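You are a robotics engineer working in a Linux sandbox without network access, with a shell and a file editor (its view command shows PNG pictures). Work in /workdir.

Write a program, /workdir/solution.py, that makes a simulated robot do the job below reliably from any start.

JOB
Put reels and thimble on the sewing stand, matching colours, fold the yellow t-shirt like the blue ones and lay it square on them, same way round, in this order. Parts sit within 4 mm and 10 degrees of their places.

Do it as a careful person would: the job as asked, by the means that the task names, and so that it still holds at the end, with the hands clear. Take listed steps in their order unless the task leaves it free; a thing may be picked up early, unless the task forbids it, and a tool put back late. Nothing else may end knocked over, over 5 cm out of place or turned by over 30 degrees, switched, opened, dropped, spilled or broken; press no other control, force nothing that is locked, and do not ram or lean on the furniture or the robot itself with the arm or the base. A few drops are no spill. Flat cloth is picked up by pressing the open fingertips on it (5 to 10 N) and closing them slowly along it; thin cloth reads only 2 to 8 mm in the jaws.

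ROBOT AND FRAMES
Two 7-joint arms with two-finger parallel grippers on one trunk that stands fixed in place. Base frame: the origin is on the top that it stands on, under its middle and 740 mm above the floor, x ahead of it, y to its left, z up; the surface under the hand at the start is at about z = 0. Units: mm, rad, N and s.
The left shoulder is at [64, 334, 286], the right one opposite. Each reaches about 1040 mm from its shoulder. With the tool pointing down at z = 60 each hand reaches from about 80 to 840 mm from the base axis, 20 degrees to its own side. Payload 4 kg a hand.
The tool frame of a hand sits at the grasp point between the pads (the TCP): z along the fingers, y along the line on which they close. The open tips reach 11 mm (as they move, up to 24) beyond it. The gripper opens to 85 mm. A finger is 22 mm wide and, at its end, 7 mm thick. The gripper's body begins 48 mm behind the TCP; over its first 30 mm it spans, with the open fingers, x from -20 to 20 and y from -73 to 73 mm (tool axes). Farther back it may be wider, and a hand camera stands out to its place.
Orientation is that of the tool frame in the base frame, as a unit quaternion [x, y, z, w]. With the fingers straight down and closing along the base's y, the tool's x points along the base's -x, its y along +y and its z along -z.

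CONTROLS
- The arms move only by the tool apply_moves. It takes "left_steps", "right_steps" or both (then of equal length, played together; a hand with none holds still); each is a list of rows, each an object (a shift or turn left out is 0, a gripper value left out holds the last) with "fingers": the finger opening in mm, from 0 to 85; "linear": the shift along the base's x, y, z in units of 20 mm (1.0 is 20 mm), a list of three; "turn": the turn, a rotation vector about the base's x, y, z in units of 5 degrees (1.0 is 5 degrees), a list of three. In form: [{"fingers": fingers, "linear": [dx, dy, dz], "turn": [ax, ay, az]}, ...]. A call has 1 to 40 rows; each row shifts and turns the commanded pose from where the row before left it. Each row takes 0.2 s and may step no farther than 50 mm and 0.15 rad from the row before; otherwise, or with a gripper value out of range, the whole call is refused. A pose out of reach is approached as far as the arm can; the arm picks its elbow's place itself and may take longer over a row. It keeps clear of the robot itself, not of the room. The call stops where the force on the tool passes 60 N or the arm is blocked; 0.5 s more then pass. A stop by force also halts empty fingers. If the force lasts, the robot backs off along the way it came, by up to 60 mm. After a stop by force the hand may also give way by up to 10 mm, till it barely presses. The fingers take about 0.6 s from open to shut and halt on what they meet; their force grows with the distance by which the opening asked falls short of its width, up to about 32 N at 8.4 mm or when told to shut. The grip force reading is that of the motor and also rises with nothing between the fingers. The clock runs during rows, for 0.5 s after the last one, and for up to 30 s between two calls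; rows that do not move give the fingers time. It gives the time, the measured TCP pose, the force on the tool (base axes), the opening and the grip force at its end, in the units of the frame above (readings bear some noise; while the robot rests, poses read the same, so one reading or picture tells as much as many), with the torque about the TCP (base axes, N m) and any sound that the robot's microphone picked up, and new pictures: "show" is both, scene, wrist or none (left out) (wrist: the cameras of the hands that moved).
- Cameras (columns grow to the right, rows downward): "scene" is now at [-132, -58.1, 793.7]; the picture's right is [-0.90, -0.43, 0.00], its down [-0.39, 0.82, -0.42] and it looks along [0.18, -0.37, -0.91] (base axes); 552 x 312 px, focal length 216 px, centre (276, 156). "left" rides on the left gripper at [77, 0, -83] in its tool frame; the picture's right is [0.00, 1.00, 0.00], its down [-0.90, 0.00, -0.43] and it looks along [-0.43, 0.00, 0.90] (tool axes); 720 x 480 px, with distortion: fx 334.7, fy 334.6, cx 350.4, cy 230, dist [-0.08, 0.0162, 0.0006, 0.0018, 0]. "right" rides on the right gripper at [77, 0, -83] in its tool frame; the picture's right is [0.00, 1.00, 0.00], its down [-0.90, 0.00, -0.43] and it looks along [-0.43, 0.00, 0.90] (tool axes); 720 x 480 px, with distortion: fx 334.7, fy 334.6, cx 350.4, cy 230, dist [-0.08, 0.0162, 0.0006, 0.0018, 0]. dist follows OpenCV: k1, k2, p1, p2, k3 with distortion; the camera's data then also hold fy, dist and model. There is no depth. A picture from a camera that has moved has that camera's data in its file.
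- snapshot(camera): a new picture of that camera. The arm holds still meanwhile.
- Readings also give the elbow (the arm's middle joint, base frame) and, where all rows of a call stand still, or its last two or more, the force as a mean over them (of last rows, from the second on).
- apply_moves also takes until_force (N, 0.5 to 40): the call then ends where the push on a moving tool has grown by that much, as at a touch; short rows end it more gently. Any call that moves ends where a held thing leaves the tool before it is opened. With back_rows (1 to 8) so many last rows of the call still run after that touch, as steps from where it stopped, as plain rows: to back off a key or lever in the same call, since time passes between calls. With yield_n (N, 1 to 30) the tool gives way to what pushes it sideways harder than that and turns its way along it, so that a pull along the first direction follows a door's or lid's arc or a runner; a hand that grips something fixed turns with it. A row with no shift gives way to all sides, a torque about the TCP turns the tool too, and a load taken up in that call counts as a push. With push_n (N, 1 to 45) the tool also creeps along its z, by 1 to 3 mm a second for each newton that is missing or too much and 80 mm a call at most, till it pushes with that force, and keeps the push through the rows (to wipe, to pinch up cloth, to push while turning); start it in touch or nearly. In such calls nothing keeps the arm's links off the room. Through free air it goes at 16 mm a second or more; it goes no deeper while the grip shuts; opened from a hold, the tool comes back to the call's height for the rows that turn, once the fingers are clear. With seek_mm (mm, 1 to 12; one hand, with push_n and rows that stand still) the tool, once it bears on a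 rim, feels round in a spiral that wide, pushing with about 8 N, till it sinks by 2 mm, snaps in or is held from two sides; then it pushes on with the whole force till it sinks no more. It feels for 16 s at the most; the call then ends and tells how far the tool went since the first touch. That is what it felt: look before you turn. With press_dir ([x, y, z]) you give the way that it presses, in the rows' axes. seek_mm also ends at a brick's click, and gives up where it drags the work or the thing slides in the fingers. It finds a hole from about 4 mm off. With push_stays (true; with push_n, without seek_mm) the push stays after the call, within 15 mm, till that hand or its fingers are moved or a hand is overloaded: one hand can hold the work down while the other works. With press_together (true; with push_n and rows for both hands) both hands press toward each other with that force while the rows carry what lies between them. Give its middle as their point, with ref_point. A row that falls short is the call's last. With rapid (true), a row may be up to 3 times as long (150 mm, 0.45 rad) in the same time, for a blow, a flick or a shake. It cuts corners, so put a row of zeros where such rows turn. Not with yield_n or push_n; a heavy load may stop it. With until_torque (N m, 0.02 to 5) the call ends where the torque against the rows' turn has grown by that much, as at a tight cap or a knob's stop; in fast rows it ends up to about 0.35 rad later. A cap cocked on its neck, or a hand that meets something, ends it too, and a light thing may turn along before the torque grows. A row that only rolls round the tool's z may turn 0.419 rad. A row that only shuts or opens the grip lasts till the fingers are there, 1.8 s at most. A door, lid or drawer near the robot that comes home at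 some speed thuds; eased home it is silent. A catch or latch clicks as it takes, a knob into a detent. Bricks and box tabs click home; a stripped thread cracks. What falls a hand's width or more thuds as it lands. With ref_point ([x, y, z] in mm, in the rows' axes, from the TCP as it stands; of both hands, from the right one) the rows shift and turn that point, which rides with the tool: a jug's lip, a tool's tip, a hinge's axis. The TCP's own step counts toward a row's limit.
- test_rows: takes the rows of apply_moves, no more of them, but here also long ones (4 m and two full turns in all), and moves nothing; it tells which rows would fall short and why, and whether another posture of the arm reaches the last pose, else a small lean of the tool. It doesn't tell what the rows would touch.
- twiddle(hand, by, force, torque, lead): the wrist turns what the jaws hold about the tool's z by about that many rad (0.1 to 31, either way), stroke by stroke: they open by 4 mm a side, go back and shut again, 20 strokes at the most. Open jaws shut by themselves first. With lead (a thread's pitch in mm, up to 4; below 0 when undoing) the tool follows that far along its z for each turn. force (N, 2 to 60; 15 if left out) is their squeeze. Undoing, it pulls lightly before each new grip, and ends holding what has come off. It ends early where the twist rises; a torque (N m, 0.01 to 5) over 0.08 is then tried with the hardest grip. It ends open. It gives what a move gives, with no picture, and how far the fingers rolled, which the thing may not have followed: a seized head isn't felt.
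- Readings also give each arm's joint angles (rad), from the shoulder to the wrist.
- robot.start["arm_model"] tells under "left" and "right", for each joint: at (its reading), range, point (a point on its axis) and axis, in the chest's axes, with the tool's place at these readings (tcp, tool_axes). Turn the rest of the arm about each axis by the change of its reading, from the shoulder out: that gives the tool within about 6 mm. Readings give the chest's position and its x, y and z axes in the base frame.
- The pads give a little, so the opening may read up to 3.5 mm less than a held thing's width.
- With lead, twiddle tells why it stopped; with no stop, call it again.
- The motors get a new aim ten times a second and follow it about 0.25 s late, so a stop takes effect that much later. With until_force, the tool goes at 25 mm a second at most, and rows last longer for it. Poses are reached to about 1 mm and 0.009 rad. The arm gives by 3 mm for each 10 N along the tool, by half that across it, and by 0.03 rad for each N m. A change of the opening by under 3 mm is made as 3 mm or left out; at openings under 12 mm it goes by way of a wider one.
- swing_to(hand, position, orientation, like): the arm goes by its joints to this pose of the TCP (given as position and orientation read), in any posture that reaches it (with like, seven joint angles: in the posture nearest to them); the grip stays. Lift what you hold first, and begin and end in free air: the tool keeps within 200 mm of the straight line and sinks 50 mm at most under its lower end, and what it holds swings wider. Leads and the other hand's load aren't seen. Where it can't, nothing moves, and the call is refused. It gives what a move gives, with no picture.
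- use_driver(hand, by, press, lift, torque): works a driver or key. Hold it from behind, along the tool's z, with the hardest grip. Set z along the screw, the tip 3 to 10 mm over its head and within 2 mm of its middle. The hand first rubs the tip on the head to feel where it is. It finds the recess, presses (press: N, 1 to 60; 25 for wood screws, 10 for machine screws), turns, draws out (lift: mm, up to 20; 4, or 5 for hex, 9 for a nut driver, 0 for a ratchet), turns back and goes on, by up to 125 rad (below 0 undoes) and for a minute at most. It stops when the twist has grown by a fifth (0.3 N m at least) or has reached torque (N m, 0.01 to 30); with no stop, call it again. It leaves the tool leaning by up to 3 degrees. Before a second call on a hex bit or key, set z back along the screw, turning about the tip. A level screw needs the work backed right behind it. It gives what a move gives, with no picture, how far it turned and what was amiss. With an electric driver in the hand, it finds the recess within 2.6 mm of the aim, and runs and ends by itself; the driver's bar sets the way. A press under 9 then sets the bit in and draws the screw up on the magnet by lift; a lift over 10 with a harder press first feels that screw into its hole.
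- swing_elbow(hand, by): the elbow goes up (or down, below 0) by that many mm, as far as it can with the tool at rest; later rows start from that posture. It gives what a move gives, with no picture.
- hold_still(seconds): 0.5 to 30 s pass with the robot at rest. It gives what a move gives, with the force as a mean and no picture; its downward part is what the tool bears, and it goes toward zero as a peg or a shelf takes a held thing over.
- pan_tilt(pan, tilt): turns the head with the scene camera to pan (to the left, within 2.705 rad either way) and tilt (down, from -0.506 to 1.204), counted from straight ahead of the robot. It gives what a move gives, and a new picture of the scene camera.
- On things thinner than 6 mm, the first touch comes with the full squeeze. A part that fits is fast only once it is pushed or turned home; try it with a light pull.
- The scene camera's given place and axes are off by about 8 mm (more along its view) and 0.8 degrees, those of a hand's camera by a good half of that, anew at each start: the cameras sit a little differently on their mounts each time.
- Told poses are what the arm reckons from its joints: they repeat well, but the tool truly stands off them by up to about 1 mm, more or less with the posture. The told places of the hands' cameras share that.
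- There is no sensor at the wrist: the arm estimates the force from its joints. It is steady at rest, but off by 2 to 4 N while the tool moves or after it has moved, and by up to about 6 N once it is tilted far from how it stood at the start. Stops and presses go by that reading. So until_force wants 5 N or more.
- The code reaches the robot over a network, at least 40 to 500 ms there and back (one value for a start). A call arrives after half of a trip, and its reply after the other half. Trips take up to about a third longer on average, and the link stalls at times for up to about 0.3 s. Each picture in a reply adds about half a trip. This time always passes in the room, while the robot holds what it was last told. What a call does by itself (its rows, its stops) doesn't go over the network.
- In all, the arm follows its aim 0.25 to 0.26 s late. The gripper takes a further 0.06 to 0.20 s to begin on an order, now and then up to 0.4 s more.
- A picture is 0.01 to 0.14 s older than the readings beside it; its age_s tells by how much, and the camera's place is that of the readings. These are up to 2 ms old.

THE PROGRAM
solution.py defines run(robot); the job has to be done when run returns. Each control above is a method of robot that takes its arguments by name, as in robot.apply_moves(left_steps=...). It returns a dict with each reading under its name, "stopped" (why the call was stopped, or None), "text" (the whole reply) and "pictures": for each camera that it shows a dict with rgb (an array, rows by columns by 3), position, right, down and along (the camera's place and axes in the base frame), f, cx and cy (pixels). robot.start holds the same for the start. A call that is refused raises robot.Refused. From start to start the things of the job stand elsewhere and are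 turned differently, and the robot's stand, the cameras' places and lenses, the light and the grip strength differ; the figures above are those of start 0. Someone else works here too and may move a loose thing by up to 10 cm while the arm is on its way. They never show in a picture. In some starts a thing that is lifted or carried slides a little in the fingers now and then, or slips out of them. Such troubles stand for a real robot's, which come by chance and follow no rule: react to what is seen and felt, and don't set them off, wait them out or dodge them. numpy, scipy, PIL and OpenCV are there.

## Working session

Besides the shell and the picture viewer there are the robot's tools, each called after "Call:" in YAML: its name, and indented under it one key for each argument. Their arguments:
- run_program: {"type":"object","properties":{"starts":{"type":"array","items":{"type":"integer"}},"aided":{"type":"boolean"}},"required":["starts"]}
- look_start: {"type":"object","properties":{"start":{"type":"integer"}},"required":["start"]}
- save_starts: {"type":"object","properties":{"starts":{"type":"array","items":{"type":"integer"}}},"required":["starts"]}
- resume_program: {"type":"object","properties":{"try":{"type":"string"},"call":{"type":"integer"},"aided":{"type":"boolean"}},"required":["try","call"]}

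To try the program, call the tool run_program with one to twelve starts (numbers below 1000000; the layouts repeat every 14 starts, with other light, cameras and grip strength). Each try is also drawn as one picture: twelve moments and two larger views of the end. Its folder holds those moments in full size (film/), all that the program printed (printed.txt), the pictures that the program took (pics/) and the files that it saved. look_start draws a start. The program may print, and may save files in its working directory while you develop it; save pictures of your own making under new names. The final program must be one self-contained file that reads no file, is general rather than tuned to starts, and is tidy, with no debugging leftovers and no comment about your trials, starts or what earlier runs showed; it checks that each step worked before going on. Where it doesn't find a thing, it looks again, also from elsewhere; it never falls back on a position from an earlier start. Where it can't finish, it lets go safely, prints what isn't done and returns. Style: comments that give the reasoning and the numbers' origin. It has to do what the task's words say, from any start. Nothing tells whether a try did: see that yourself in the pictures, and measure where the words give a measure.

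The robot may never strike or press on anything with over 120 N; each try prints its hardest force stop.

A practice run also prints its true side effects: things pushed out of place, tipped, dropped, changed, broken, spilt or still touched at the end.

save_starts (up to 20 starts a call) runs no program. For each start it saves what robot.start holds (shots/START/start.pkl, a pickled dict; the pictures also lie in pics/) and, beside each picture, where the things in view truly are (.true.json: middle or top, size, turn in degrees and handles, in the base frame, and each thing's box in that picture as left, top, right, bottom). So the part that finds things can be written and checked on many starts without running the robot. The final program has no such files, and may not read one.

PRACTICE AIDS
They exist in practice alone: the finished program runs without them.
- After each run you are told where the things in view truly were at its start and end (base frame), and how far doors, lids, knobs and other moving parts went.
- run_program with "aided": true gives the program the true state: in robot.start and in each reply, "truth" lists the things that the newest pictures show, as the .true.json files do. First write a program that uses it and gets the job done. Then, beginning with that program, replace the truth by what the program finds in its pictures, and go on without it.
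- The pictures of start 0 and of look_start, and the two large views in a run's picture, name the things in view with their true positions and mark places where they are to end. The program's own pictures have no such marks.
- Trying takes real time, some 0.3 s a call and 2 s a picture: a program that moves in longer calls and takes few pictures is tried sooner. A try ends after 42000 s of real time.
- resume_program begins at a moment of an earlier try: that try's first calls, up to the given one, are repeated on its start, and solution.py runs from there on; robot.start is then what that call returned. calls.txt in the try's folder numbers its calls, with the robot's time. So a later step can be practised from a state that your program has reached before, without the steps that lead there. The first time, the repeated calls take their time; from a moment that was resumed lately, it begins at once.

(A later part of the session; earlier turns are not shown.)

```bash
cd /workdir && cat src/h_pair.py
```

```text
# ---------------------------------------------------------------- cloth in two hands

# Both hands, as the ends of a line: they are `half` mm to either side of (x, y, z) and face along
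# `angle`, with the fingertips trailing by `lean` and the left hand `rise` mm above the middle.
Line = namedtuple("Line", "x y z angle half lean rise", defaults=(0, 0))
LEVEL = (25, 1, 3)      # firmness that keeps both fingertips equally high
LOOSE = (1, 1, 3)


def ends(lines, hand):
    x, y, z, angle, half, _, rise = np.moveaxis(np.asarray(lines, float), -1, 0)
    return np.stack([x, y, z], -1) + SIDE[hand] * np.stack([-half * np.sin(angle), half * np.cos(angle), rise], -1)


def line_through(left, right, trailing=np.zeros(3)):
    across = (left - right) / 2
    angle = wrap(bearing(across) - np.pi / 2)
    return Line(*(left + right) / 2, angle, norm(across[:2]), -trailing @ toward(angle), across[2])


def laid_out(lines, poses):
    """Lines that are given in a shirt's frame, for the shirt at one pose or at many."""
    lines, poses = np.asarray(lines, float), np.asarray(poses, float)
    result = lines + np.zeros(poses.shape[:-1] + (1, 1))
    result[..., :3], result[..., 3] = placed(lines[:, :3], poses), wrap(lines[:, 3] + poses[..., 2:])
    return result


class Pair:
    """Pinches cloth and carries it in both hands."""

    def __init__(self, scene):
        self.body, self.table = scene.body, scene.table
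        self.yaws = dict.fromkeys(HANDS, 0.0)   # where each hand's camera is, counted from the line's angle

    def line(self):
        return line_through(*(self.body.position(h, BITE) for h in HANDS))

    def holds(self, hand):
        return 0.6 < self.body.opening(hand) < 22

    def keys(self, lines, yaws=None, opening=None):
        """Waypoints for carrying cloth or, with an opening, for pinching it."""
        return {h: [Key(ends(line, h), turn(UP, line[3]) @ turn(Y, line[5]) @ leaning(yaw), opening,
                        LEVEL if opening else LOOSE, BITE, bool(opening))
                    for line in lines] for h, yaw in (yaws or self.yaws).items()}

    def sweep(self, first, last):
        """Lines from one to another, bowed out so that hands and hanging cloth pass in front of mast and feet."""
        first, last = vec(*first), vec(*last)
        count = int(max(abs(last[3] - first[3]) / 0.5, norm(last[:2] - first[:2]) / 110)) + 1
        lines, posts = np.linspace(first, last, count + 1)[1:], np.array(self.body.room.fixed)[:, :2]
        for line in lines[:-1]:
            while norm(np.linspace(ends(line, "left"), ends(line, "right"), 7)[:, None, :2] - posts).min() < 190:
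                line[0] += 10
        return list(lines)

    # ---- planning

    def awkward(self, lines):
        """A quick measure of how hard some lines are to reach, good enough to rank thousands of sites."""
        cost = (np.maximum(np.abs(lines[..., 1]) - 300, 0) / 130) ** 2  # far aside, the next stage is out of reach
        for hand, arm in self.body.arm.items():
            points = ends(lines, hand)
            near, far = norm(points[..., :2] - arm.shoulder[:2]), norm(points + 150 * UP - arm.shoulder)
            cost += (np.maximum(290 - near, 0) / 120) ** 4 + (np.maximum(far - 700, 0) / 230) ** 4
            cost += (np.maximum(80 - self.body.room.gap(points + 90 * UP), 0) / 30) ** 2
            cost += (np.maximum(35 - self.body.room.gap(points), 0) / 10) ** 2
            cost += (np.maximum(130 - points[..., 0], 0) / 30) ** 2  # in front of mast and feet
        return cost.sum(-1)

    def sites(self, path, shape, droop=0.0):
        """For each of a few directions, the best place at which to lay cloth along a path, as (cost, pose).  The rows
        of `shape` give, for some y of the path's frame, the cloth's half width and how little an overlap matters there.
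        Of an overhang at the front edge, the share `droop` is forgiven."""
        along, halves, spares = np.transpose(shape)
        cloth = np.array([(s * np.interp(y, along, halves), y, 0) for s in np.linspace(-1, 1, 9)
                          for y in np.linspace(along[0], along[-1], 6)])
        floor = Plan([], self.table.middle, 900, cell=10.0, z=10.0)
        free = np.float32(np.minimum(self.body.room.gap(floor.points), self.table.inside(floor.points) + self.table.RIM))
        for angle in np.linspace(-0.7, 0.7, 7):
            poses = self.table.spots(15, [angle - path[-1].angle], margin=-10)
            poses = poses[poses[:, 0] > 100]
            points = placed(cloth, poses)
            points[..., 0] -= droop * np.maximum(points[..., 0] - self.table.edges[1, 0], 0)
            gaps = sample(free, floor.cells(points)) + np.interp(cloth[:, 1], along, spares)
            costs = ((np.maximum(20 - gaps, 0) / 15) ** 2 + (np.maximum(80 - gaps, 0) / 200) ** 2).sum(1)
            costs += self.awkward(laid_out(path, poses))
            yield costs.min(), poses[costs.argmin()]

    def route(self, take, middle, start):
        """Lines that peel cloth up toward its middle and carry it, hanging, to where its laying starts."""
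        take, start = Line(*take), Line(*start)
        x, y = (middle[:2] + take[:2]) / 2
        # With one hand behind the other, the near one would rise into the other's forearm: they turn aside.
        inward = abs(np.sin(take.angle)) * (np.clip(y, -200, 200) - y)
        top = start._replace(x=max(x, take.x), y=y + inward, z=start.z + 25, angle=np.clip(take.angle, -1, 1))
        return [top._replace(x=x, y=y + inward / 2, z=take.z + 130), top, *self.sweep(top, start)]

    def plan(self, folds, middle, bound=np.inf, twist=np.pi / 2):
        """The easiest way to make one of some folds, each a line to pinch and lines to lay: (cost, yaws, *fold).
        The fingers close at the angle `twist` to the line."""
        options = []
        for take, lay in folds:
            for yaws in combinations(*[(twist, twist - np.pi)] * 2):
                yaws = dict(zip(HANDS, yaws))
                grips, keys = self.keys([take], yaws, 30), self.keys([*self.route(take, middle, lay[0]), *lay[1::2]], yaws)
                ways = {h: grips[h] + keys[h] for h in HANDS}
                options.append((self.body.effort(grips), ways, yaws, take, lay))
        best = (bound,)
        for _, ways, *fold in sorted(options, key=lambda option: option[0]):
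            best = cheapest([best, (self.body.effort(ways, best[0]), *fold)])
        return best

    # ---- moving

    def pinch(self, grips, least=1.5):
        """Sets the open fingertips on cloth that lies at each key's height, and shuts them on `least` mm or more of it."""
        body, hands = self.body, list(grips)
        for heights, deeper in (((110, 40), 0.5), ((40,), 2.5)):
            body.move({h: [grips[h]._replace(p=grips[h].p + z * UP) for z in heights] for h in hands})
            rows = {}
            for h in hands:
                # The lowest corner of the shut fingers is to graze what lies under the cloth.
                depth = body.position(h, TIP - deeper)[2] - 11 * abs(body.axes(h)[2, 0]) - grips[h].p[2]
                rises = [-0.4 * depth] * 2 + [-0.1 * depth] * 2 + [0.05] * 6 + [5] * 2
                rows[h] = [{"linear": [0, 0, float(rise) / 20], "fingers": grips[h].fingers * (k < 5)} for k, rise in enumerate(rises)]
            body.play(rows)
            hands = [h for h in hands if not self.holds(h) or body.opening(h) < least]
            if not hands:
                return
        self.let_go(grips)
        raise Trouble("the fingers shut on too little")

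    def take(self, line, opening, least=1.5):
        """Pinches with both hands at the ends of a line."""
        here, grips = self.line(), {h: keys[0] for h, keys in self.keys([line], opening=opening).items()}
        way = self.sweep(here._replace(half=max(here.half, 150)), line._replace(z=line.z + 200, half=max(line.half, 150)))
        self.body.move({h: [key._replace(p=ends(over, h), firm=LOOSE) for over in way[len(way) // 2 - 1:]]
                        for h, key in grips.items()})
        self.pinch(grips, least)

    def lay(self, route, lines):
        """Carries the cloth along a route and lays it down."""
        self.body.move(self.keys(route))
        PEEK('hang')
        self.body.move(self.keys(lines[1:]), step=28)
        PEEK('laid')
        self.let_go(HANDS)
        here = self.line()
        if abs(here.angle) > 0.8:
            # One behind the other, neither hand could leave by itself.
            way = self.sweep(here._replace(z=200, half=max(here.half, 120)), Line(max(here.x, 300), here.y, 300, 0, 150))
            self.body.move({h: [Key(ends(line, h), DOWN, None, LOOSE, BITE) for line in way[len(way) // 2 - 1:]] for h in HANDS})

    def let_go(self, hands, opening=30):
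        self.body.grip(hands, opening)
        self.body.shift({h: 30 * UP - 50 * self.body.axes(h)[:, 2] for h in hands}, step=28)
```

```bash
cd /workdir && cat src/i_shirt.py src/y_run.py src/z_dev.py; cat exp/c4.py; cat tools/mk.sh
```

```text
# ---------------------------------------------------------------- folding

PRM = dict(lean=0.0, open=36, half=80, slack=2, mid=33, last=22, hem=218, out=205, least=1.5)


class Folding:
    """Spreads the yellow shirt, folds its hem under, and folds its sides under while laying it on the pile.

    Every stage is a pinch with both hands, a lift and a lay; what comes next is decided anew from pictures.
    """

    def __init__(self, scene):
        self.scene, self.body, self.pair = scene, scene.body, Pair(scene)
        self.brink = scene.table.edges[1, 0] + Table.RIM - 5   # where cloth begins to bend over the front edge
        self.spots, self.pile, self.home, self.lane = scene.cloth, None, None, None
        self.stale = 0      # grows with each stage and mishap since the shirt was last taken up as a heap

    # ---- looking

    def roughly(self, name):
        """Where the pile or the shirt is thought to be.  The note is used up: if it was wrong, the top is searched."""
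        if name not in self.spots:
            self.scene.note_cloth(self.scene.survey())
        self.body.room.things.pop("shirt", None)
        if name not in self.spots:
            raise Trouble(f"the {name} is not to be seen")
        return at(self.spots.pop(name))

    def view_pile(self, spot, kind):
        z = PILE_HEIGHT + (14 if kind == YELLOW else -4)    # where the top shirt's rounded sides are widest
        return Patch([self.scene.look_at(at(spot, z), 0.0, 430, aims=(0.27, 0.27))], spot, kind, z)

    def find_pile(self, kind=BLUE):
        """Measures the pile's pose from the outline of its top shirt."""
        spot = self.roughly("pile")
        for _ in range(2):
            patch = self.view_pile(spot, kind)
            pose, score = patch.matches(lambda poses, slack: patch.fit(FOLDED, poses, slack), 14 if kind == YELLOW else 4)[0]
            log('   PILE', pose * (1, 1, 57.3), round(score, 2))
            if score > 0.45 and norm(at(patch.middle - spot)) < 50:
                return self.note_pile(pose)
            spot = patch.middle
        raise Trouble("the pile's outline is not clear")

    def note_pile(self, pose):
        spots = placed(combinations((-62, 0, 62), (-25, -78, -132, -185), [0]), pose)
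        self.pile, self.spots["pile"] = pose, spots.mean(0)
        self.body.room.things["pile"] = [(x, y, 38, PILE_HEIGHT + 3) for x, y, _ in spots]

    def look(self):
        for _ in range(3):
            spot = self.roughly("shirt")
            patch = Patch(self.scene.overlook(spot), spot, YELLOW, brink=self.brink)
            self.spots["shirt"] = patch.middle
            if norm(patch.middle - spot) < 70:
                break
        hanging = patch.rim[patch.rim[:, 0] > self.brink + 8]
        if len(hanging) > 40:
            outside = self.scene.look_at(vec(self.brink + Plan.BEND, hanging[:, 1].mean(), -40), 0.85, 330, [0])
            patch = Patch(patch.views + [outside], spot, YELLOW, brink=self.brink)
        return patch

    # ---- the pile

    def push(self, goal, kind):
        """Slides the pile till its middle is near a goal.  Two fingertips on the lower shirt's side keep it square."""
        body = self.body
        for _ in range(5):
            middle, axes = placed((0, -FOLD_LENGTH / 2, 0), self.pile), turn(UP, self.pile[2]).T[:2]
            ways = axes @ (goal - middle)
            k = np.abs(ways).argmax()
            length, along = abs(ways[k]), np.sign(ways[k]) * axes[k]
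            if length < 28:
                return
            # The fingers lean so that they stay clear of a shirt on top; their corners are 10 mm ahead then.
            touch = middle - ((FOLD_HALF, FOLD_LENGTH / 2)[k] + 12) * along
            keys = [Key(at(touch + d * along, z), leaning(bearing(along), 0.55), 85, (25, 2, 25), finger_reach(85), z > 20)
                    for d, z in ((-30, 130), (-30, 9), (length, 9), (length - 30, 9), (length - 30, 130))]
            body.room.things.pop("pile", None)
            hand = min(HANDS, key=lambda h: sum(body.posture(h, key)[1] for key in keys))
            log('   PUSH', hand, round(length), along, [round(body.posture(hand, key)[1], 2) for key in keys])
            body.make_way(hand, keys)
            body.travel(hand, keys[0])
            self.spots["pile"] = middle + length * along
            try:
                body.move({hand: keys[1:]}, step=14)
            finally:
                self.find_pile(kind)
        raise Trouble("the pile does not slide as it should")

    def prepare(self):
        """Finds the pile.  One that lies beyond an arm's foot is out of the other arm's reach (88 cm, with the
        fingers leaning by 45 degrees at its far side), so for the time of the work it is slid to the front of that foot."""
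        self.find_pile()
        if self.home is None:
            self.home = self.spots["pile"]
        near, far = sorted((at(arm.shoulder) for arm in self.body.arm.values()), key=lambda foot: norm(foot - self.home))
        if norm(far - self.home) > 880 or (abs(self.home[1]) > abs(near[1]) and self.home[0] < near[0] + 130):
            self.push(near + 255 * toward(np.sign(near[1]) * np.pi / 4), BLUE)
        self.find_lane()

    # ---- spreading

    def find_lane(self):
        """The middle of a strip of the top, along y, on which either hand can trail the shirt."""
        poses = self.scene.table.spots(20, margin=60)
        strip = placed(combinations((-90, 0, 90), np.linspace(-230, 230, 7), [30]), poses)
        gaps = np.minimum(self.body.room.gap(strip), self.scene.table.inside(strip))
        reach = self.pair.awkward(laid_out([Line(0, 0, 0, 0, 220), Line(0, 0, 0, 0, 0), Line(0, 0, 500, 0, -180)], poses))
        self.lane = poses[np.argmin(reach + ((np.maximum(50 - gaps, 0) / 50) ** 2).sum(1))]

    def free(self, points):
        """Whether cloth can be pinched there: on the flat of the top, with room for the fingers."""
        gap = self.body.room.gap
        return (self.scene.table.inside(points) > -8) & (gap(points) > 28) & (gap(points + 90 * UP) > 50)

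    def approach(self, spots, opening):
        """Brings a hand over the easiest of some (hand, spot); gives that hand and its grip."""
        body = self.body
        options = [(grip_cost(body, h, key) + 0.02 * norm(turn_between(body.axes(h), key.R)), h, key) for h, spot in spots
                   for key in [Key(spot, leaning(yaw), opening, LEVEL, BITE) for yaw in YAWS[::4]]]
        _, hand, key = cheapest(options)
        body.make_way(hand, [key])
        body.travel(hand, key._replace(p=at(key.p, 160)))
        return hand, key

    def grab(self, patch):
        """Takes the shirt anywhere, feeling for it, and from there by a corner."""
        body, spots = self.body, patch.inner(0)[::7]
        room = np.minimum(patch.depth(spots), 30) + 0.3 * np.minimum(body.room.gap(spots), 130)
        spot = spots[np.argmax(room - 0.02 * norm(spots - self.lane) + np.minimum(self.scene.table.inside(spots), 0))]
        hand, key = self.approach([(h, at(spot, 50 if body.room.gap(spot) > 0 else 115)) for h in HANDS], 45)
        body.move({hand: key})
        body.shift({hand: -min(key.p[2], 75) * UP}, step=5, until_force=12)
        body.grip([hand], 0)
        if not self.pair.holds(hand):
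            raise Trouble("the fingers shut on nothing")
        return self.trail(hand, 330)

    def trail(self, hand, length):
        """Lets the shirt hang from one hand and draws it along the lane; the other hand takes its far end."""
        body, other = self.body, OTHER[hand]

        def keys(*rows, ahead=0):
            return [Key(at(self.lane + ahead * X + SIDE[hand] * along * Y, z), DOWN, fingers, LOOSE, BITE) for along, z, fingers in rows]

        self.spots["shirt"] = self.lane
        if body.position(hand)[2] < 200 and norm(at(body.position(hand) - self.lane) * (3, 1, 0)) > 330:
            body.move({hand: Key(at(body.position(hand), 260), None, None, LOOSE)})  # or it would sweep over other things
        body.move({hand: keys((40, max(length - 170, 240), None)), other: keys((-200, 240, None), ahead=25)})
        reply = body.move({hand: keys((-200, length + 30, None), (40, length - 110, None), (270, 170, None)),
                           other: keys((-450, 330, 85), (-300, 280, 85), (-120, 220, 85), ahead=50)}, show="wrist")
        points = Patch([self.scene.eyes.view(other, reply["pictures"][other])], self.lane, YELLOW).inner(0)
        away = norm(points - at(body.position(hand))) * ((points - body.position(hand))[:, 1] * SIDE[hand] < 0)
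        end = at(points[away > away.max() - 8].mean(0))
        inward = unit(at(body.position(hand) - end))
        self.pair.pinch({other: Key(end + 5 * inward, leaning(bearing(inward) - SIDE[hand] * np.pi / 2), 30, LEVEL, BITE)})
        return other

    def aloft(self, half):
        return Line(*self.lane[:2], 330, 0, half)

    def stretch(self):
        """Pulls the hands apart till the cloth between them is taut; gives its length."""
        self.body.shift({h: SIDE[h] * max(280 - self.pair.line().half, 1) * Y for h in HANDS}, step=4, until_force=6)
        log('   LENGTH', round(2 * self.pair.line().half))
        return 2 * self.pair.line().half

    def spread(self, hand):
        """Goes from corner to lowest corner till the hands span the shirt, and lays it down.

        A span of 485 mm or more is its diagonal, which shows collar and sleeves, or runs from cuff to cuff.
        """
        self.pair.yaws = dict.fromkeys(HANDS, 0.0)
        for _ in range(3):
            hand = self.trail(hand, 500)
            self.body.move(self.pair.keys([self.aloft(self.pair.line().half - 5)]))
            if self.stretch() > 485:
                break
        self.draw_in(cuffs=False)

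    def spread_from(self, spots):
        hand, key = self.approach(spots, 30)
        self.pair.pinch({hand: key})
        self.spread(hand)

    def draw_in(self, cuffs):
        """Lays the stretched shirt down toward the robot."""
        pair, options = self.pair, []
        # Where the top is narrow, a hem may hang over its edge; collar and sleeves must not, so the rest is heaped.
        for height in (25, 68) if cuffs else (25, 68, 105):
            way = ((-380 - 20 * cuffs, 355 + 20 * cuffs), (-270 - 15 * cuffs, 230 + 15 * cuffs), (0, height), (0, min(height, 68)))
            path = [Line(0, y, z, -np.pi / 2, pair.line().half - 12) for y, z in way]
            sites = (pair.sites(path, [(-350, 160, 0), (-130, 160, 0), (-70, 215, 15), (10, 240, 25)], 0.9) if cuffs
                     else pair.sites(path, [(height - 310, 140, 15), (-60, 240, 10), (10, 250, 10)]))
            options += [(cost + height / 20, laid_out(path, site)) for cost, site in sites]
        best = (np.inf, None)
        for cost, lines in sorted(options, key=lambda option: option[0]):
            best = cheapest([best, (cost + self.body.effort(pair.keys(lines[:3]), best[0] - cost), lines)])
        lines = best[1]
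        log('   SITE', vec(*[o[0] for o in options]), round(best[0], 1), lines[-2])
        self.spots["shirt"] = at(0.38 * lines[0] + 0.62 * lines[-1])
        pair.lay(pair.sweep(pair.line(), lines[0]), lines)

    def flatten(self, patch, pose, face):
        """Hung from its sleeves and drawn in, the shirt lies flat; front up, if its right sleeve is in the right hand."""
        def cuffs(out):
            return {h: cuff for h in HANDS if (cuff := patch.cuff(pose, face * SIDE[h] * out, self.free)) is not None}

        pair, holds, fold = self.pair, cuffs(PRM['out']), None
        if not holds:
            raise Trouble("neither sleeve lies free")
        log('   CUFFS', face, {h: np.int_(seen_from(p, pose))[:2].tolist() for h, p in holds.items()})
        if len(holds) == 2 and abs((take := line_through(*holds.values())).angle) < 2.2:
            cost, *fold = pair.plan([(vec(*take), np.array([self.aloft(take.half - 5)]))], patch.middle, 6 + 2 * self.stale, twist=0)
            log('   CHOSEN', round(cost, 1), round(take.angle, 2))
        if not fold:
            # The arms would have to cross.  Hung from one cuff, though, the shirt offers the other hand its other side.
            return self.spread_from(cuffs(290).items())
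        pair.yaws = fold[0]
        pair.take(take, 30)
        self.body.move(pair.keys(pair.route(take, patch.middle, fold[2][0])))
        return self.draw_in(cuffs=True) if self.stretch() > 300 else self.spread("left")

    # ---- folding

    def fold(self, middle, opening, least, yaws, take, lines):
        self.pair.yaws = yaws
        self.pair.take(Line(*take), opening, least)
        self.spots["shirt"] = at(0.33 * lines[0] + 0.67 * lines[-1])
        self.pair.lay(self.pair.route(take, middle, lines[0]), lines)

    def halve(self, pose, corners):
        """Lifts the flat shirt across its middle and lays it down with the hem half under the collar half."""
        order, hem = 1 if np.sin(pose[2]) < 0 else -1, PRM['hem']
        take = laid_out([line_through(*(corners + hem * Y)[::order])], pose)[0]
        path = [Line(0, y, z, order * np.pi / 2, take[4] - PRM['slack']) for y, z in ((hem + 85, hem + 25), (hem - 25, hem - 40), (0, 22))]
        middle, best = placed((0, hem, 0), pose), (np.inf,)
        for cost, site in sorted(self.pair.sites(path, [(-12, 160, 0), (60, 215, 10), (180, 175, 0), (hem, 100, 0)]), key=lambda option: option[0]):
            effort, *fold = self.pair.plan([(take, laid_out(path, site))], middle, best[0] - cost)
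            if fold:
                neck = vec(*placed((0, FOLD_LENGTH, 0), site)[:2], site[2])
                after = self.plan_sides(neck, lambda x: -FOLD_LENGTH, best[0] - cost - effort)[0]
                best = cheapest([best, (cost + effort + after, fold)])
                log('   OPTION', site * (1, 1, 57.3), vec(cost, effort, after))
        log('   CHOSEN', round(best[0], 1), vec(*best[1][0].values()), best[1][2][-1][[0, 1, 3]])
        self.fold(middle, PRM['mid'], 1.5, *best[1])

    def plan_sides(self, pose, bottom_at, bound=np.inf):
        """A plan to lift the halved shirt along the line of one side fold and lay it on the pile, both sides under."""
        half, folds = PRM['half'], []
        way = [(150, 360, 0), (90, 272, 0), (-28, 258, 0), (-97, 187, 0), (-40, 135, 0), (20, 78, 0.5), (60, 52, 1), (half, PRM['last'], 1)]
        for side, order in combinations((1, -1), (1, -1)):
            bottom = bottom_at(side * half)
            target = vec(*placed((0, -(bottom + FOLD_LENGTH) / 2 + 2, 0), self.pile)[:2], self.pile[2])

            def line(x, z, lean):
                spots = [vec(side * x, y, z) for y in (min(-34, 383 + 2 * bottom), bottom + 16)]
                return line_through(*spots[::int(order)], -side * lean * PRM['lean'] * X)

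            lines = laid_out([line(x, PILE_HEIGHT + z, lean) for x, z, lean in way], target)
            lines[:-1, 4] -= 2
            folds.append((laid_out([line(half, 0, 0)], pose)[0], lines))
        return self.pair.plan(folds, placed((0, -110, 0), pose), bound)

    def finish(self, patch, pose):
        cost, *fold = self.plan_sides(pose, lambda x: patch.span(pose, [x])[1][0])
        log('   CHOSEN', round(cost, 1), vec(*fold[0].values()), fold[1][[0, 1, 3]], fold[2][-1][[0, 1, 3]])
        self.fold(placed((0, -110, 0), pose), PRM['open'], PRM['least'], *fold)

    # ---- the whole

    def neat(self):
        """Whether the shirt lies on the pile as asked."""
        patch = self.view_pile(placed((0, -FOLD_LENGTH / 2, 0), self.pile), YELLOW)
        self.spots["shirt"], flaws = patch.middle, patch.flaws(self.pile)
        log('   NEAT', {k: round(float(v), 2) for k, v in flaws.items()})
        return max(flaws.values()) < 1

    def advance(self):
        """Takes the shirt one stage on from how it lies; tells whether it is done."""
        if self.lane is None:
            self.prepare()
        patch = self.look()
        self.stale += 1
        if self.stale > 9 or patch.area < 55000:    # a heap; the halved shirt covers 75000 square mm
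            self.stale = 0
            self.spread(self.grab(patch))
            return False
        pose, face = patch.collar()
        if face > 0 and (halved := patch.halved(pose)) is not None:
            self.find_pile()
            self.finish(patch, halved)
            self.stale = 9
            return self.body.persist(self.neat)
        if face >= 0 and (waist := patch.waist()):
            self.halve(*waist)
        elif face:
            self.flatten(patch, pose, face)
        else:
            self.spread_from([(h, patch.sleeve(self.free)) for h in HANDS])
        return False

    def put_down(self):
        """Lowers the shirt, if it hangs, onto the lane and lets go.  Only one hand keeps it, so it cannot be torn."""
        body = self.body
        keeps = sorted((h for h in HANDS if self.pair.holds(h) and body.position(h)[2] > 80), key=lambda h: h in body.jammed)[:1]
        with suppress(Trouble):
            body.grip([h for h in HANDS if h not in keeps], 30)
            if keeps:
                self.spots["shirt"] = self.lane
                body.persist(lambda: body.move({h: [Key(at(self.lane + SIDE[h] * 120 * Y, z), DOWN, None, LOOSE)
                                                    for z in (300, 70 if h in keeps else 300)] for h in HANDS}))
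        with suppress(Trouble):
            self.pair.let_go(HANDS)

    def run(self):
        """Tells whether the shirt ends folded on the pile."""
        done = False
        for _ in range(40):
            try:
                self.body.unjam()
                if done := self.advance():
                    break
            except Trouble as trouble:
                log('   TROUBLE', trouble)
                self.stale += 2
                self.put_down()
        if self.home is not None:
            self.body.persist(lambda: self.push(self.home, YELLOW if done else BLUE))
        return done


# ---------------------------------------------------------------- the job

def run(robot):
    scene = Scene(robot)
    parts, folded = [*THREADS, "thimble"], False
    try:
        sewing = Sewing(scene, scene.body.persist(scene.explore))
        parts = sewing.run()
        if sewing.stand:
            scene.body.room.things["stand"] = [(*sewing.stand.middle[:2], 72, 80)]  # cloth keeps a wider berth than fingers
        folded = Folding(scene).run()
        parts = sewing.run(doubt=True)  # the shirt may have brushed the stand
    except (Trouble, robot.Refused) as trouble:
        print("Stopped:", trouble)
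    if parts:
        print("Not on the stand:", ", ".join(name if name == "thimble" else name + " reel" for name in parts))
    if not folded:
        print("The yellow t-shirt does not lie folded on the pile.")


# ================= development only
import os, time, json, builtins, pickle, traceback
np.set_printoptions(precision=1, suppress=True, linewidth=160)
_LOG = []
def log(*a):
    if not os.path.exists('.link'): return builtins.print(*a)
    if not _LOG: _LOG.append(open('log.txt', 'w'))
    builtins.print(*a, file=_LOG[0], flush=True)
T0 = time.time(); LIMIT = [1e9]
class TimeUp(BaseException): pass
class Spy:
    def __init__(s, robot):
        s._r = robot; s.start = robot.start; s.Refused = robot.Refused; s.n = 0; s.k = 0; s.truth = {}; s.t = robot.start.get('time_s', 0); s.tag = ''; s.st = {}; s.extra = {}
        if 'left_position' not in s.start: s.start = dict(s.start, **{k: v for k, v in robot.hold_still(seconds=0.5).items() if k != 'pictures'})
        if 'arm_model' not in s.start: s.start = dict(s.start, arm_model=ARM_MODEL)
        s.note(s.start); globals()['SPY'] = s
    def note(s, r):
        s.st.update({k: v for k, v in r.items() if k.startswith(('left_', 'right_', 'head'))})
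        for t in r.get('truth', []):
            if t['name'] == 'folded blue t-shirt' and t['centre'][2] < 20: continue
            s.truth[t['name']] = t
    def shirt(s):
        t = s.truth.get('yellow t-shirt')
        if t: log('   SHIRT', np.int_(t['own_corners']).tolist(), np.int_(t['neck']).tolist(), t['lies_open'], t['top_z'])
        return t
    def __getattr__(s, name):
        def f(**kw):
            t = time.time(); s.n += 1
            if t - T0 > LIMIT[0]: raise TimeUp()
            try: r = getattr(s._r, name)(**kw)
            except s.Refused as e:
                log(f'#{s.n} {name} REFUSED', e); raise
            s.note(r); who = [f.name for f in traceback.extract_stack()[:-1] if f.name not in ('call', 'play', 'move', 'shift', 'grip', 'snap', 'travel', 'look', '<listcomp>', '<dictcomp>', '<lambda>')][-1]
            hs = [h for h in HANDS if h + '_steps' in kw or kw.get('hand') == h]
            extra = [l[:170] for l in r['text'].split('\n') if not l.startswith(('time_s', 'left_', 'right_', 'chest', 'head', 'taken', 'stopped')) and 'joints allow' not in l]
            if 'time_s' in r:
                n = len(kw.get(hs[0] + '_steps', [])) if hs else ''
                log(f"#{s.n} {who}{'' if name == 'apply_moves' else ':' + name} {n} t{r['time_s']:.0f} +{r['time_s'] - s.t:.1f} r{time.time() - t:.0f}",
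                    *[f"{h[0]}:{np.round(r[h + '_position']).astype(int).tolist()} w{r[h + '_grip_width']} F{r[h + '_ft_force']} q{np.round(r[h + '_joint angles'], 1).tolist()}".replace(', ', ',') for h in hs],
                    (r['stopped'] or '').replace('the force on the tool changed by as much as was asked', 'TOUCH').split('; the commanded')[0][:150], extra or '')
                s.t = r['time_s']
            for cam, pic in r['pictures'].items():
                s.k += 1; nm = f'v{s.k:03d}_{cam}_{s.tag or who}'
                cv2.imwrite(nm + '.png', pic['rgb'][..., ::-1]); log(f'#{s.n} pic', nm)
                json.dump(dict(cam={k: (v.tolist() if hasattr(v, 'tolist') else v) for k, v in pic.items() if k != 'rgb'}, truth=s.truth, call=s.n, st=s.st, **s.extra, **({'fix': {h: EYES.fix[h].tolist() for h in HANDS}} if 'EYES' in globals() else {})), open(nm + '.json', 'w'))
            return r
        return f
ARM_MODEL = {'left': {'at': [0.83671, 0.64839, 0.11659, 0.72867, -0.07138, 1.76732, 2.38377], 'range': [[-3.05433, 3.05433], [-2.19911, 2.19911], [-3.05433, 3.05433], [0.03491, 2.53073], [-3.05433, 3.05433], [-2.04204, 2.04204], [-3.05433, 3.05433]], 'point': [[60.0, 330.0, -128.3], [64.0, 333.6, 0.0], [153.8, 243.5, 167.7], [234.6, 144.5, 335.0], [378.8, -0.6, 375.2], [454.2, -72.2, 395.9], [454.1, -72.3, 228.4]], 'axis': [[0.0, 0.0, -1.0], [0.7425, 0.6699, 0.0], [0.4045, -0.4484, 0.7971], [0.6754, 0.7341, 0.0702], [0.7124, -0.6741, 0.1952], [0.6872, 0.7264, 0.0002], [0.0001, 0.0002, -1.0]], 'slides': [False, False, False, False, False, False, False], 'tcp': [454.1, -72.2, 86.4], 'tool_axes': [[-1.0, -0.0001, -0.0001], [-0.0001, 1.0, 0.0002], [0.0001, 0.0002, -1.0]]}, 'right': {'at': [-1.35577, 0.4105, 0.31556, 1.40848, -0.12531, 1.34355, -1.46398], 'range':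 [[-3.05433, 3.05433], [-2.19911, 2.19911], [-3.05433, 3.05433], [0.03491, 2.53073], [-3.05433, 3.05433], [-2.04204, 2.04204], [-3.05433, 3.05433]], 'point': [[60.0, -330.0, -128.3], [54.7, -331.1, 0.0], [66.4, -414.5, 192.9], [90.6, -497.0, 385.1], [75.7, -699.4, 337.1], [65.1, -802.1, 313.2], [64.9, -801.9, 145.7]], 'axis': [[0.0, 0.0, 1.0], [0.977, 0.2133, 0.0], [-0.0851, 0.3899, -0.9169], [0.9895, -0.0752, -0.1238], [0.1019, 0.9688, 0.2261], [0.9946, -0.1041, -0.0022], [0.0021, -0.001, 1.0]], 'slides': [False, False, False, False, False, False, False], 'tcp': [64.6, -801.8, 3.7], 'tool_axes': [[-1.0, -0.0025, 0.0021], [-0.0025, 1.0, 0.001], [-0.0021, 0.001, -1.0]]}}
def PEEK(tag):
    if os.path.exists('.link'):
        old, SPY.tag = SPY.tag, tag; SPY.snapshot(camera='scene'); SPY.tag = old; SPY.shirt()

_run = run
def run(robot):
    LIMIT[0] = SECONDS
    n = int(os.getcwd().split('start')[-1]); k = STARTS.index(n); last = ['heap']; cycle = [0]; variant(k, 0); out = []
    def wrap_(cls, name):
        def deco(g): f = getattr(cls, name); setattr(cls, name, lambda *a, **kw: g(f, *a, **kw))
        return deco
    @wrap_(Eyes, '__init__')
    def _(f, s, *a): globals()['EYES'] = s; f(s, *a)
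    @wrap_(Sewing, 'run')
    def _(f, s, **kw): r = f(s, **kw); out.append(r); return r
    for name in [n for n in ('grab', 'spread', 'flatten', 'halve', 'finish', 'push') if hasattr(Folding, n)]:
        @wrap_(Folding, name)
        def _(f, *a, name=name, **kw):
            log('   STAGE', name, round(time.time() - T0), PRM if name in ('halve', 'finish') else ''); last[0] = name; out.append(name[:2] + str(round((time.time() - T0) / 60)))
            try: return f(*a, **kw)
            except Trouble as e: last[0] = 'after'; out.append('!' + str(e)[:40]); raise
    @wrap_(Folding, 'look')
    def _(f, s):
        SPY.tag = last[0]; SPY.extra['brink'] = s.brink
        try: return f(s)
        finally: SPY.tag = ''; SPY.shirt()
    @wrap_(Folding, 'neat')
    def _(f, s):
        SPY.tag = 'end'; r = f(s); SPY.shirt(); SPY.tag = 'aside'; out.append('NEAT' if r else 'untidy')
        with suppress(Trouble):
            for a in ASIDES: s.scene.look_at(placed((0, -95, 55), s.pile), 0.8, 300, [a])
        SPY.tag = ''; cycle[0] += 1; variant(k, cycle[0]); return r and (not AGAIN or time.time() - T0 > SECONDS - 1500)
    try: _run(Spy(robot))
    except TimeUp: out.append('TimeUp')
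    except Exception: out.append(traceback.format_exc()[-500:])
    finally: print(k, round(SPY.t), round(time.time() - T0), *out)
def variant(k, c):
    pass
SECONDS, AGAIN, ASIDES = 4800, True, (-1.0, 1.2)
STARTS = [14, 29, 44, 17, 18, 19, 174, 21, 50, 37, 38, 25]
#!/bin/bash
# mk.sh exp files... : development build
cd /workdir; cat src/[a-y]_*.py src/z_dev.py "$@" > solution.py; python3 -m py_compile solution.py && echo built
```

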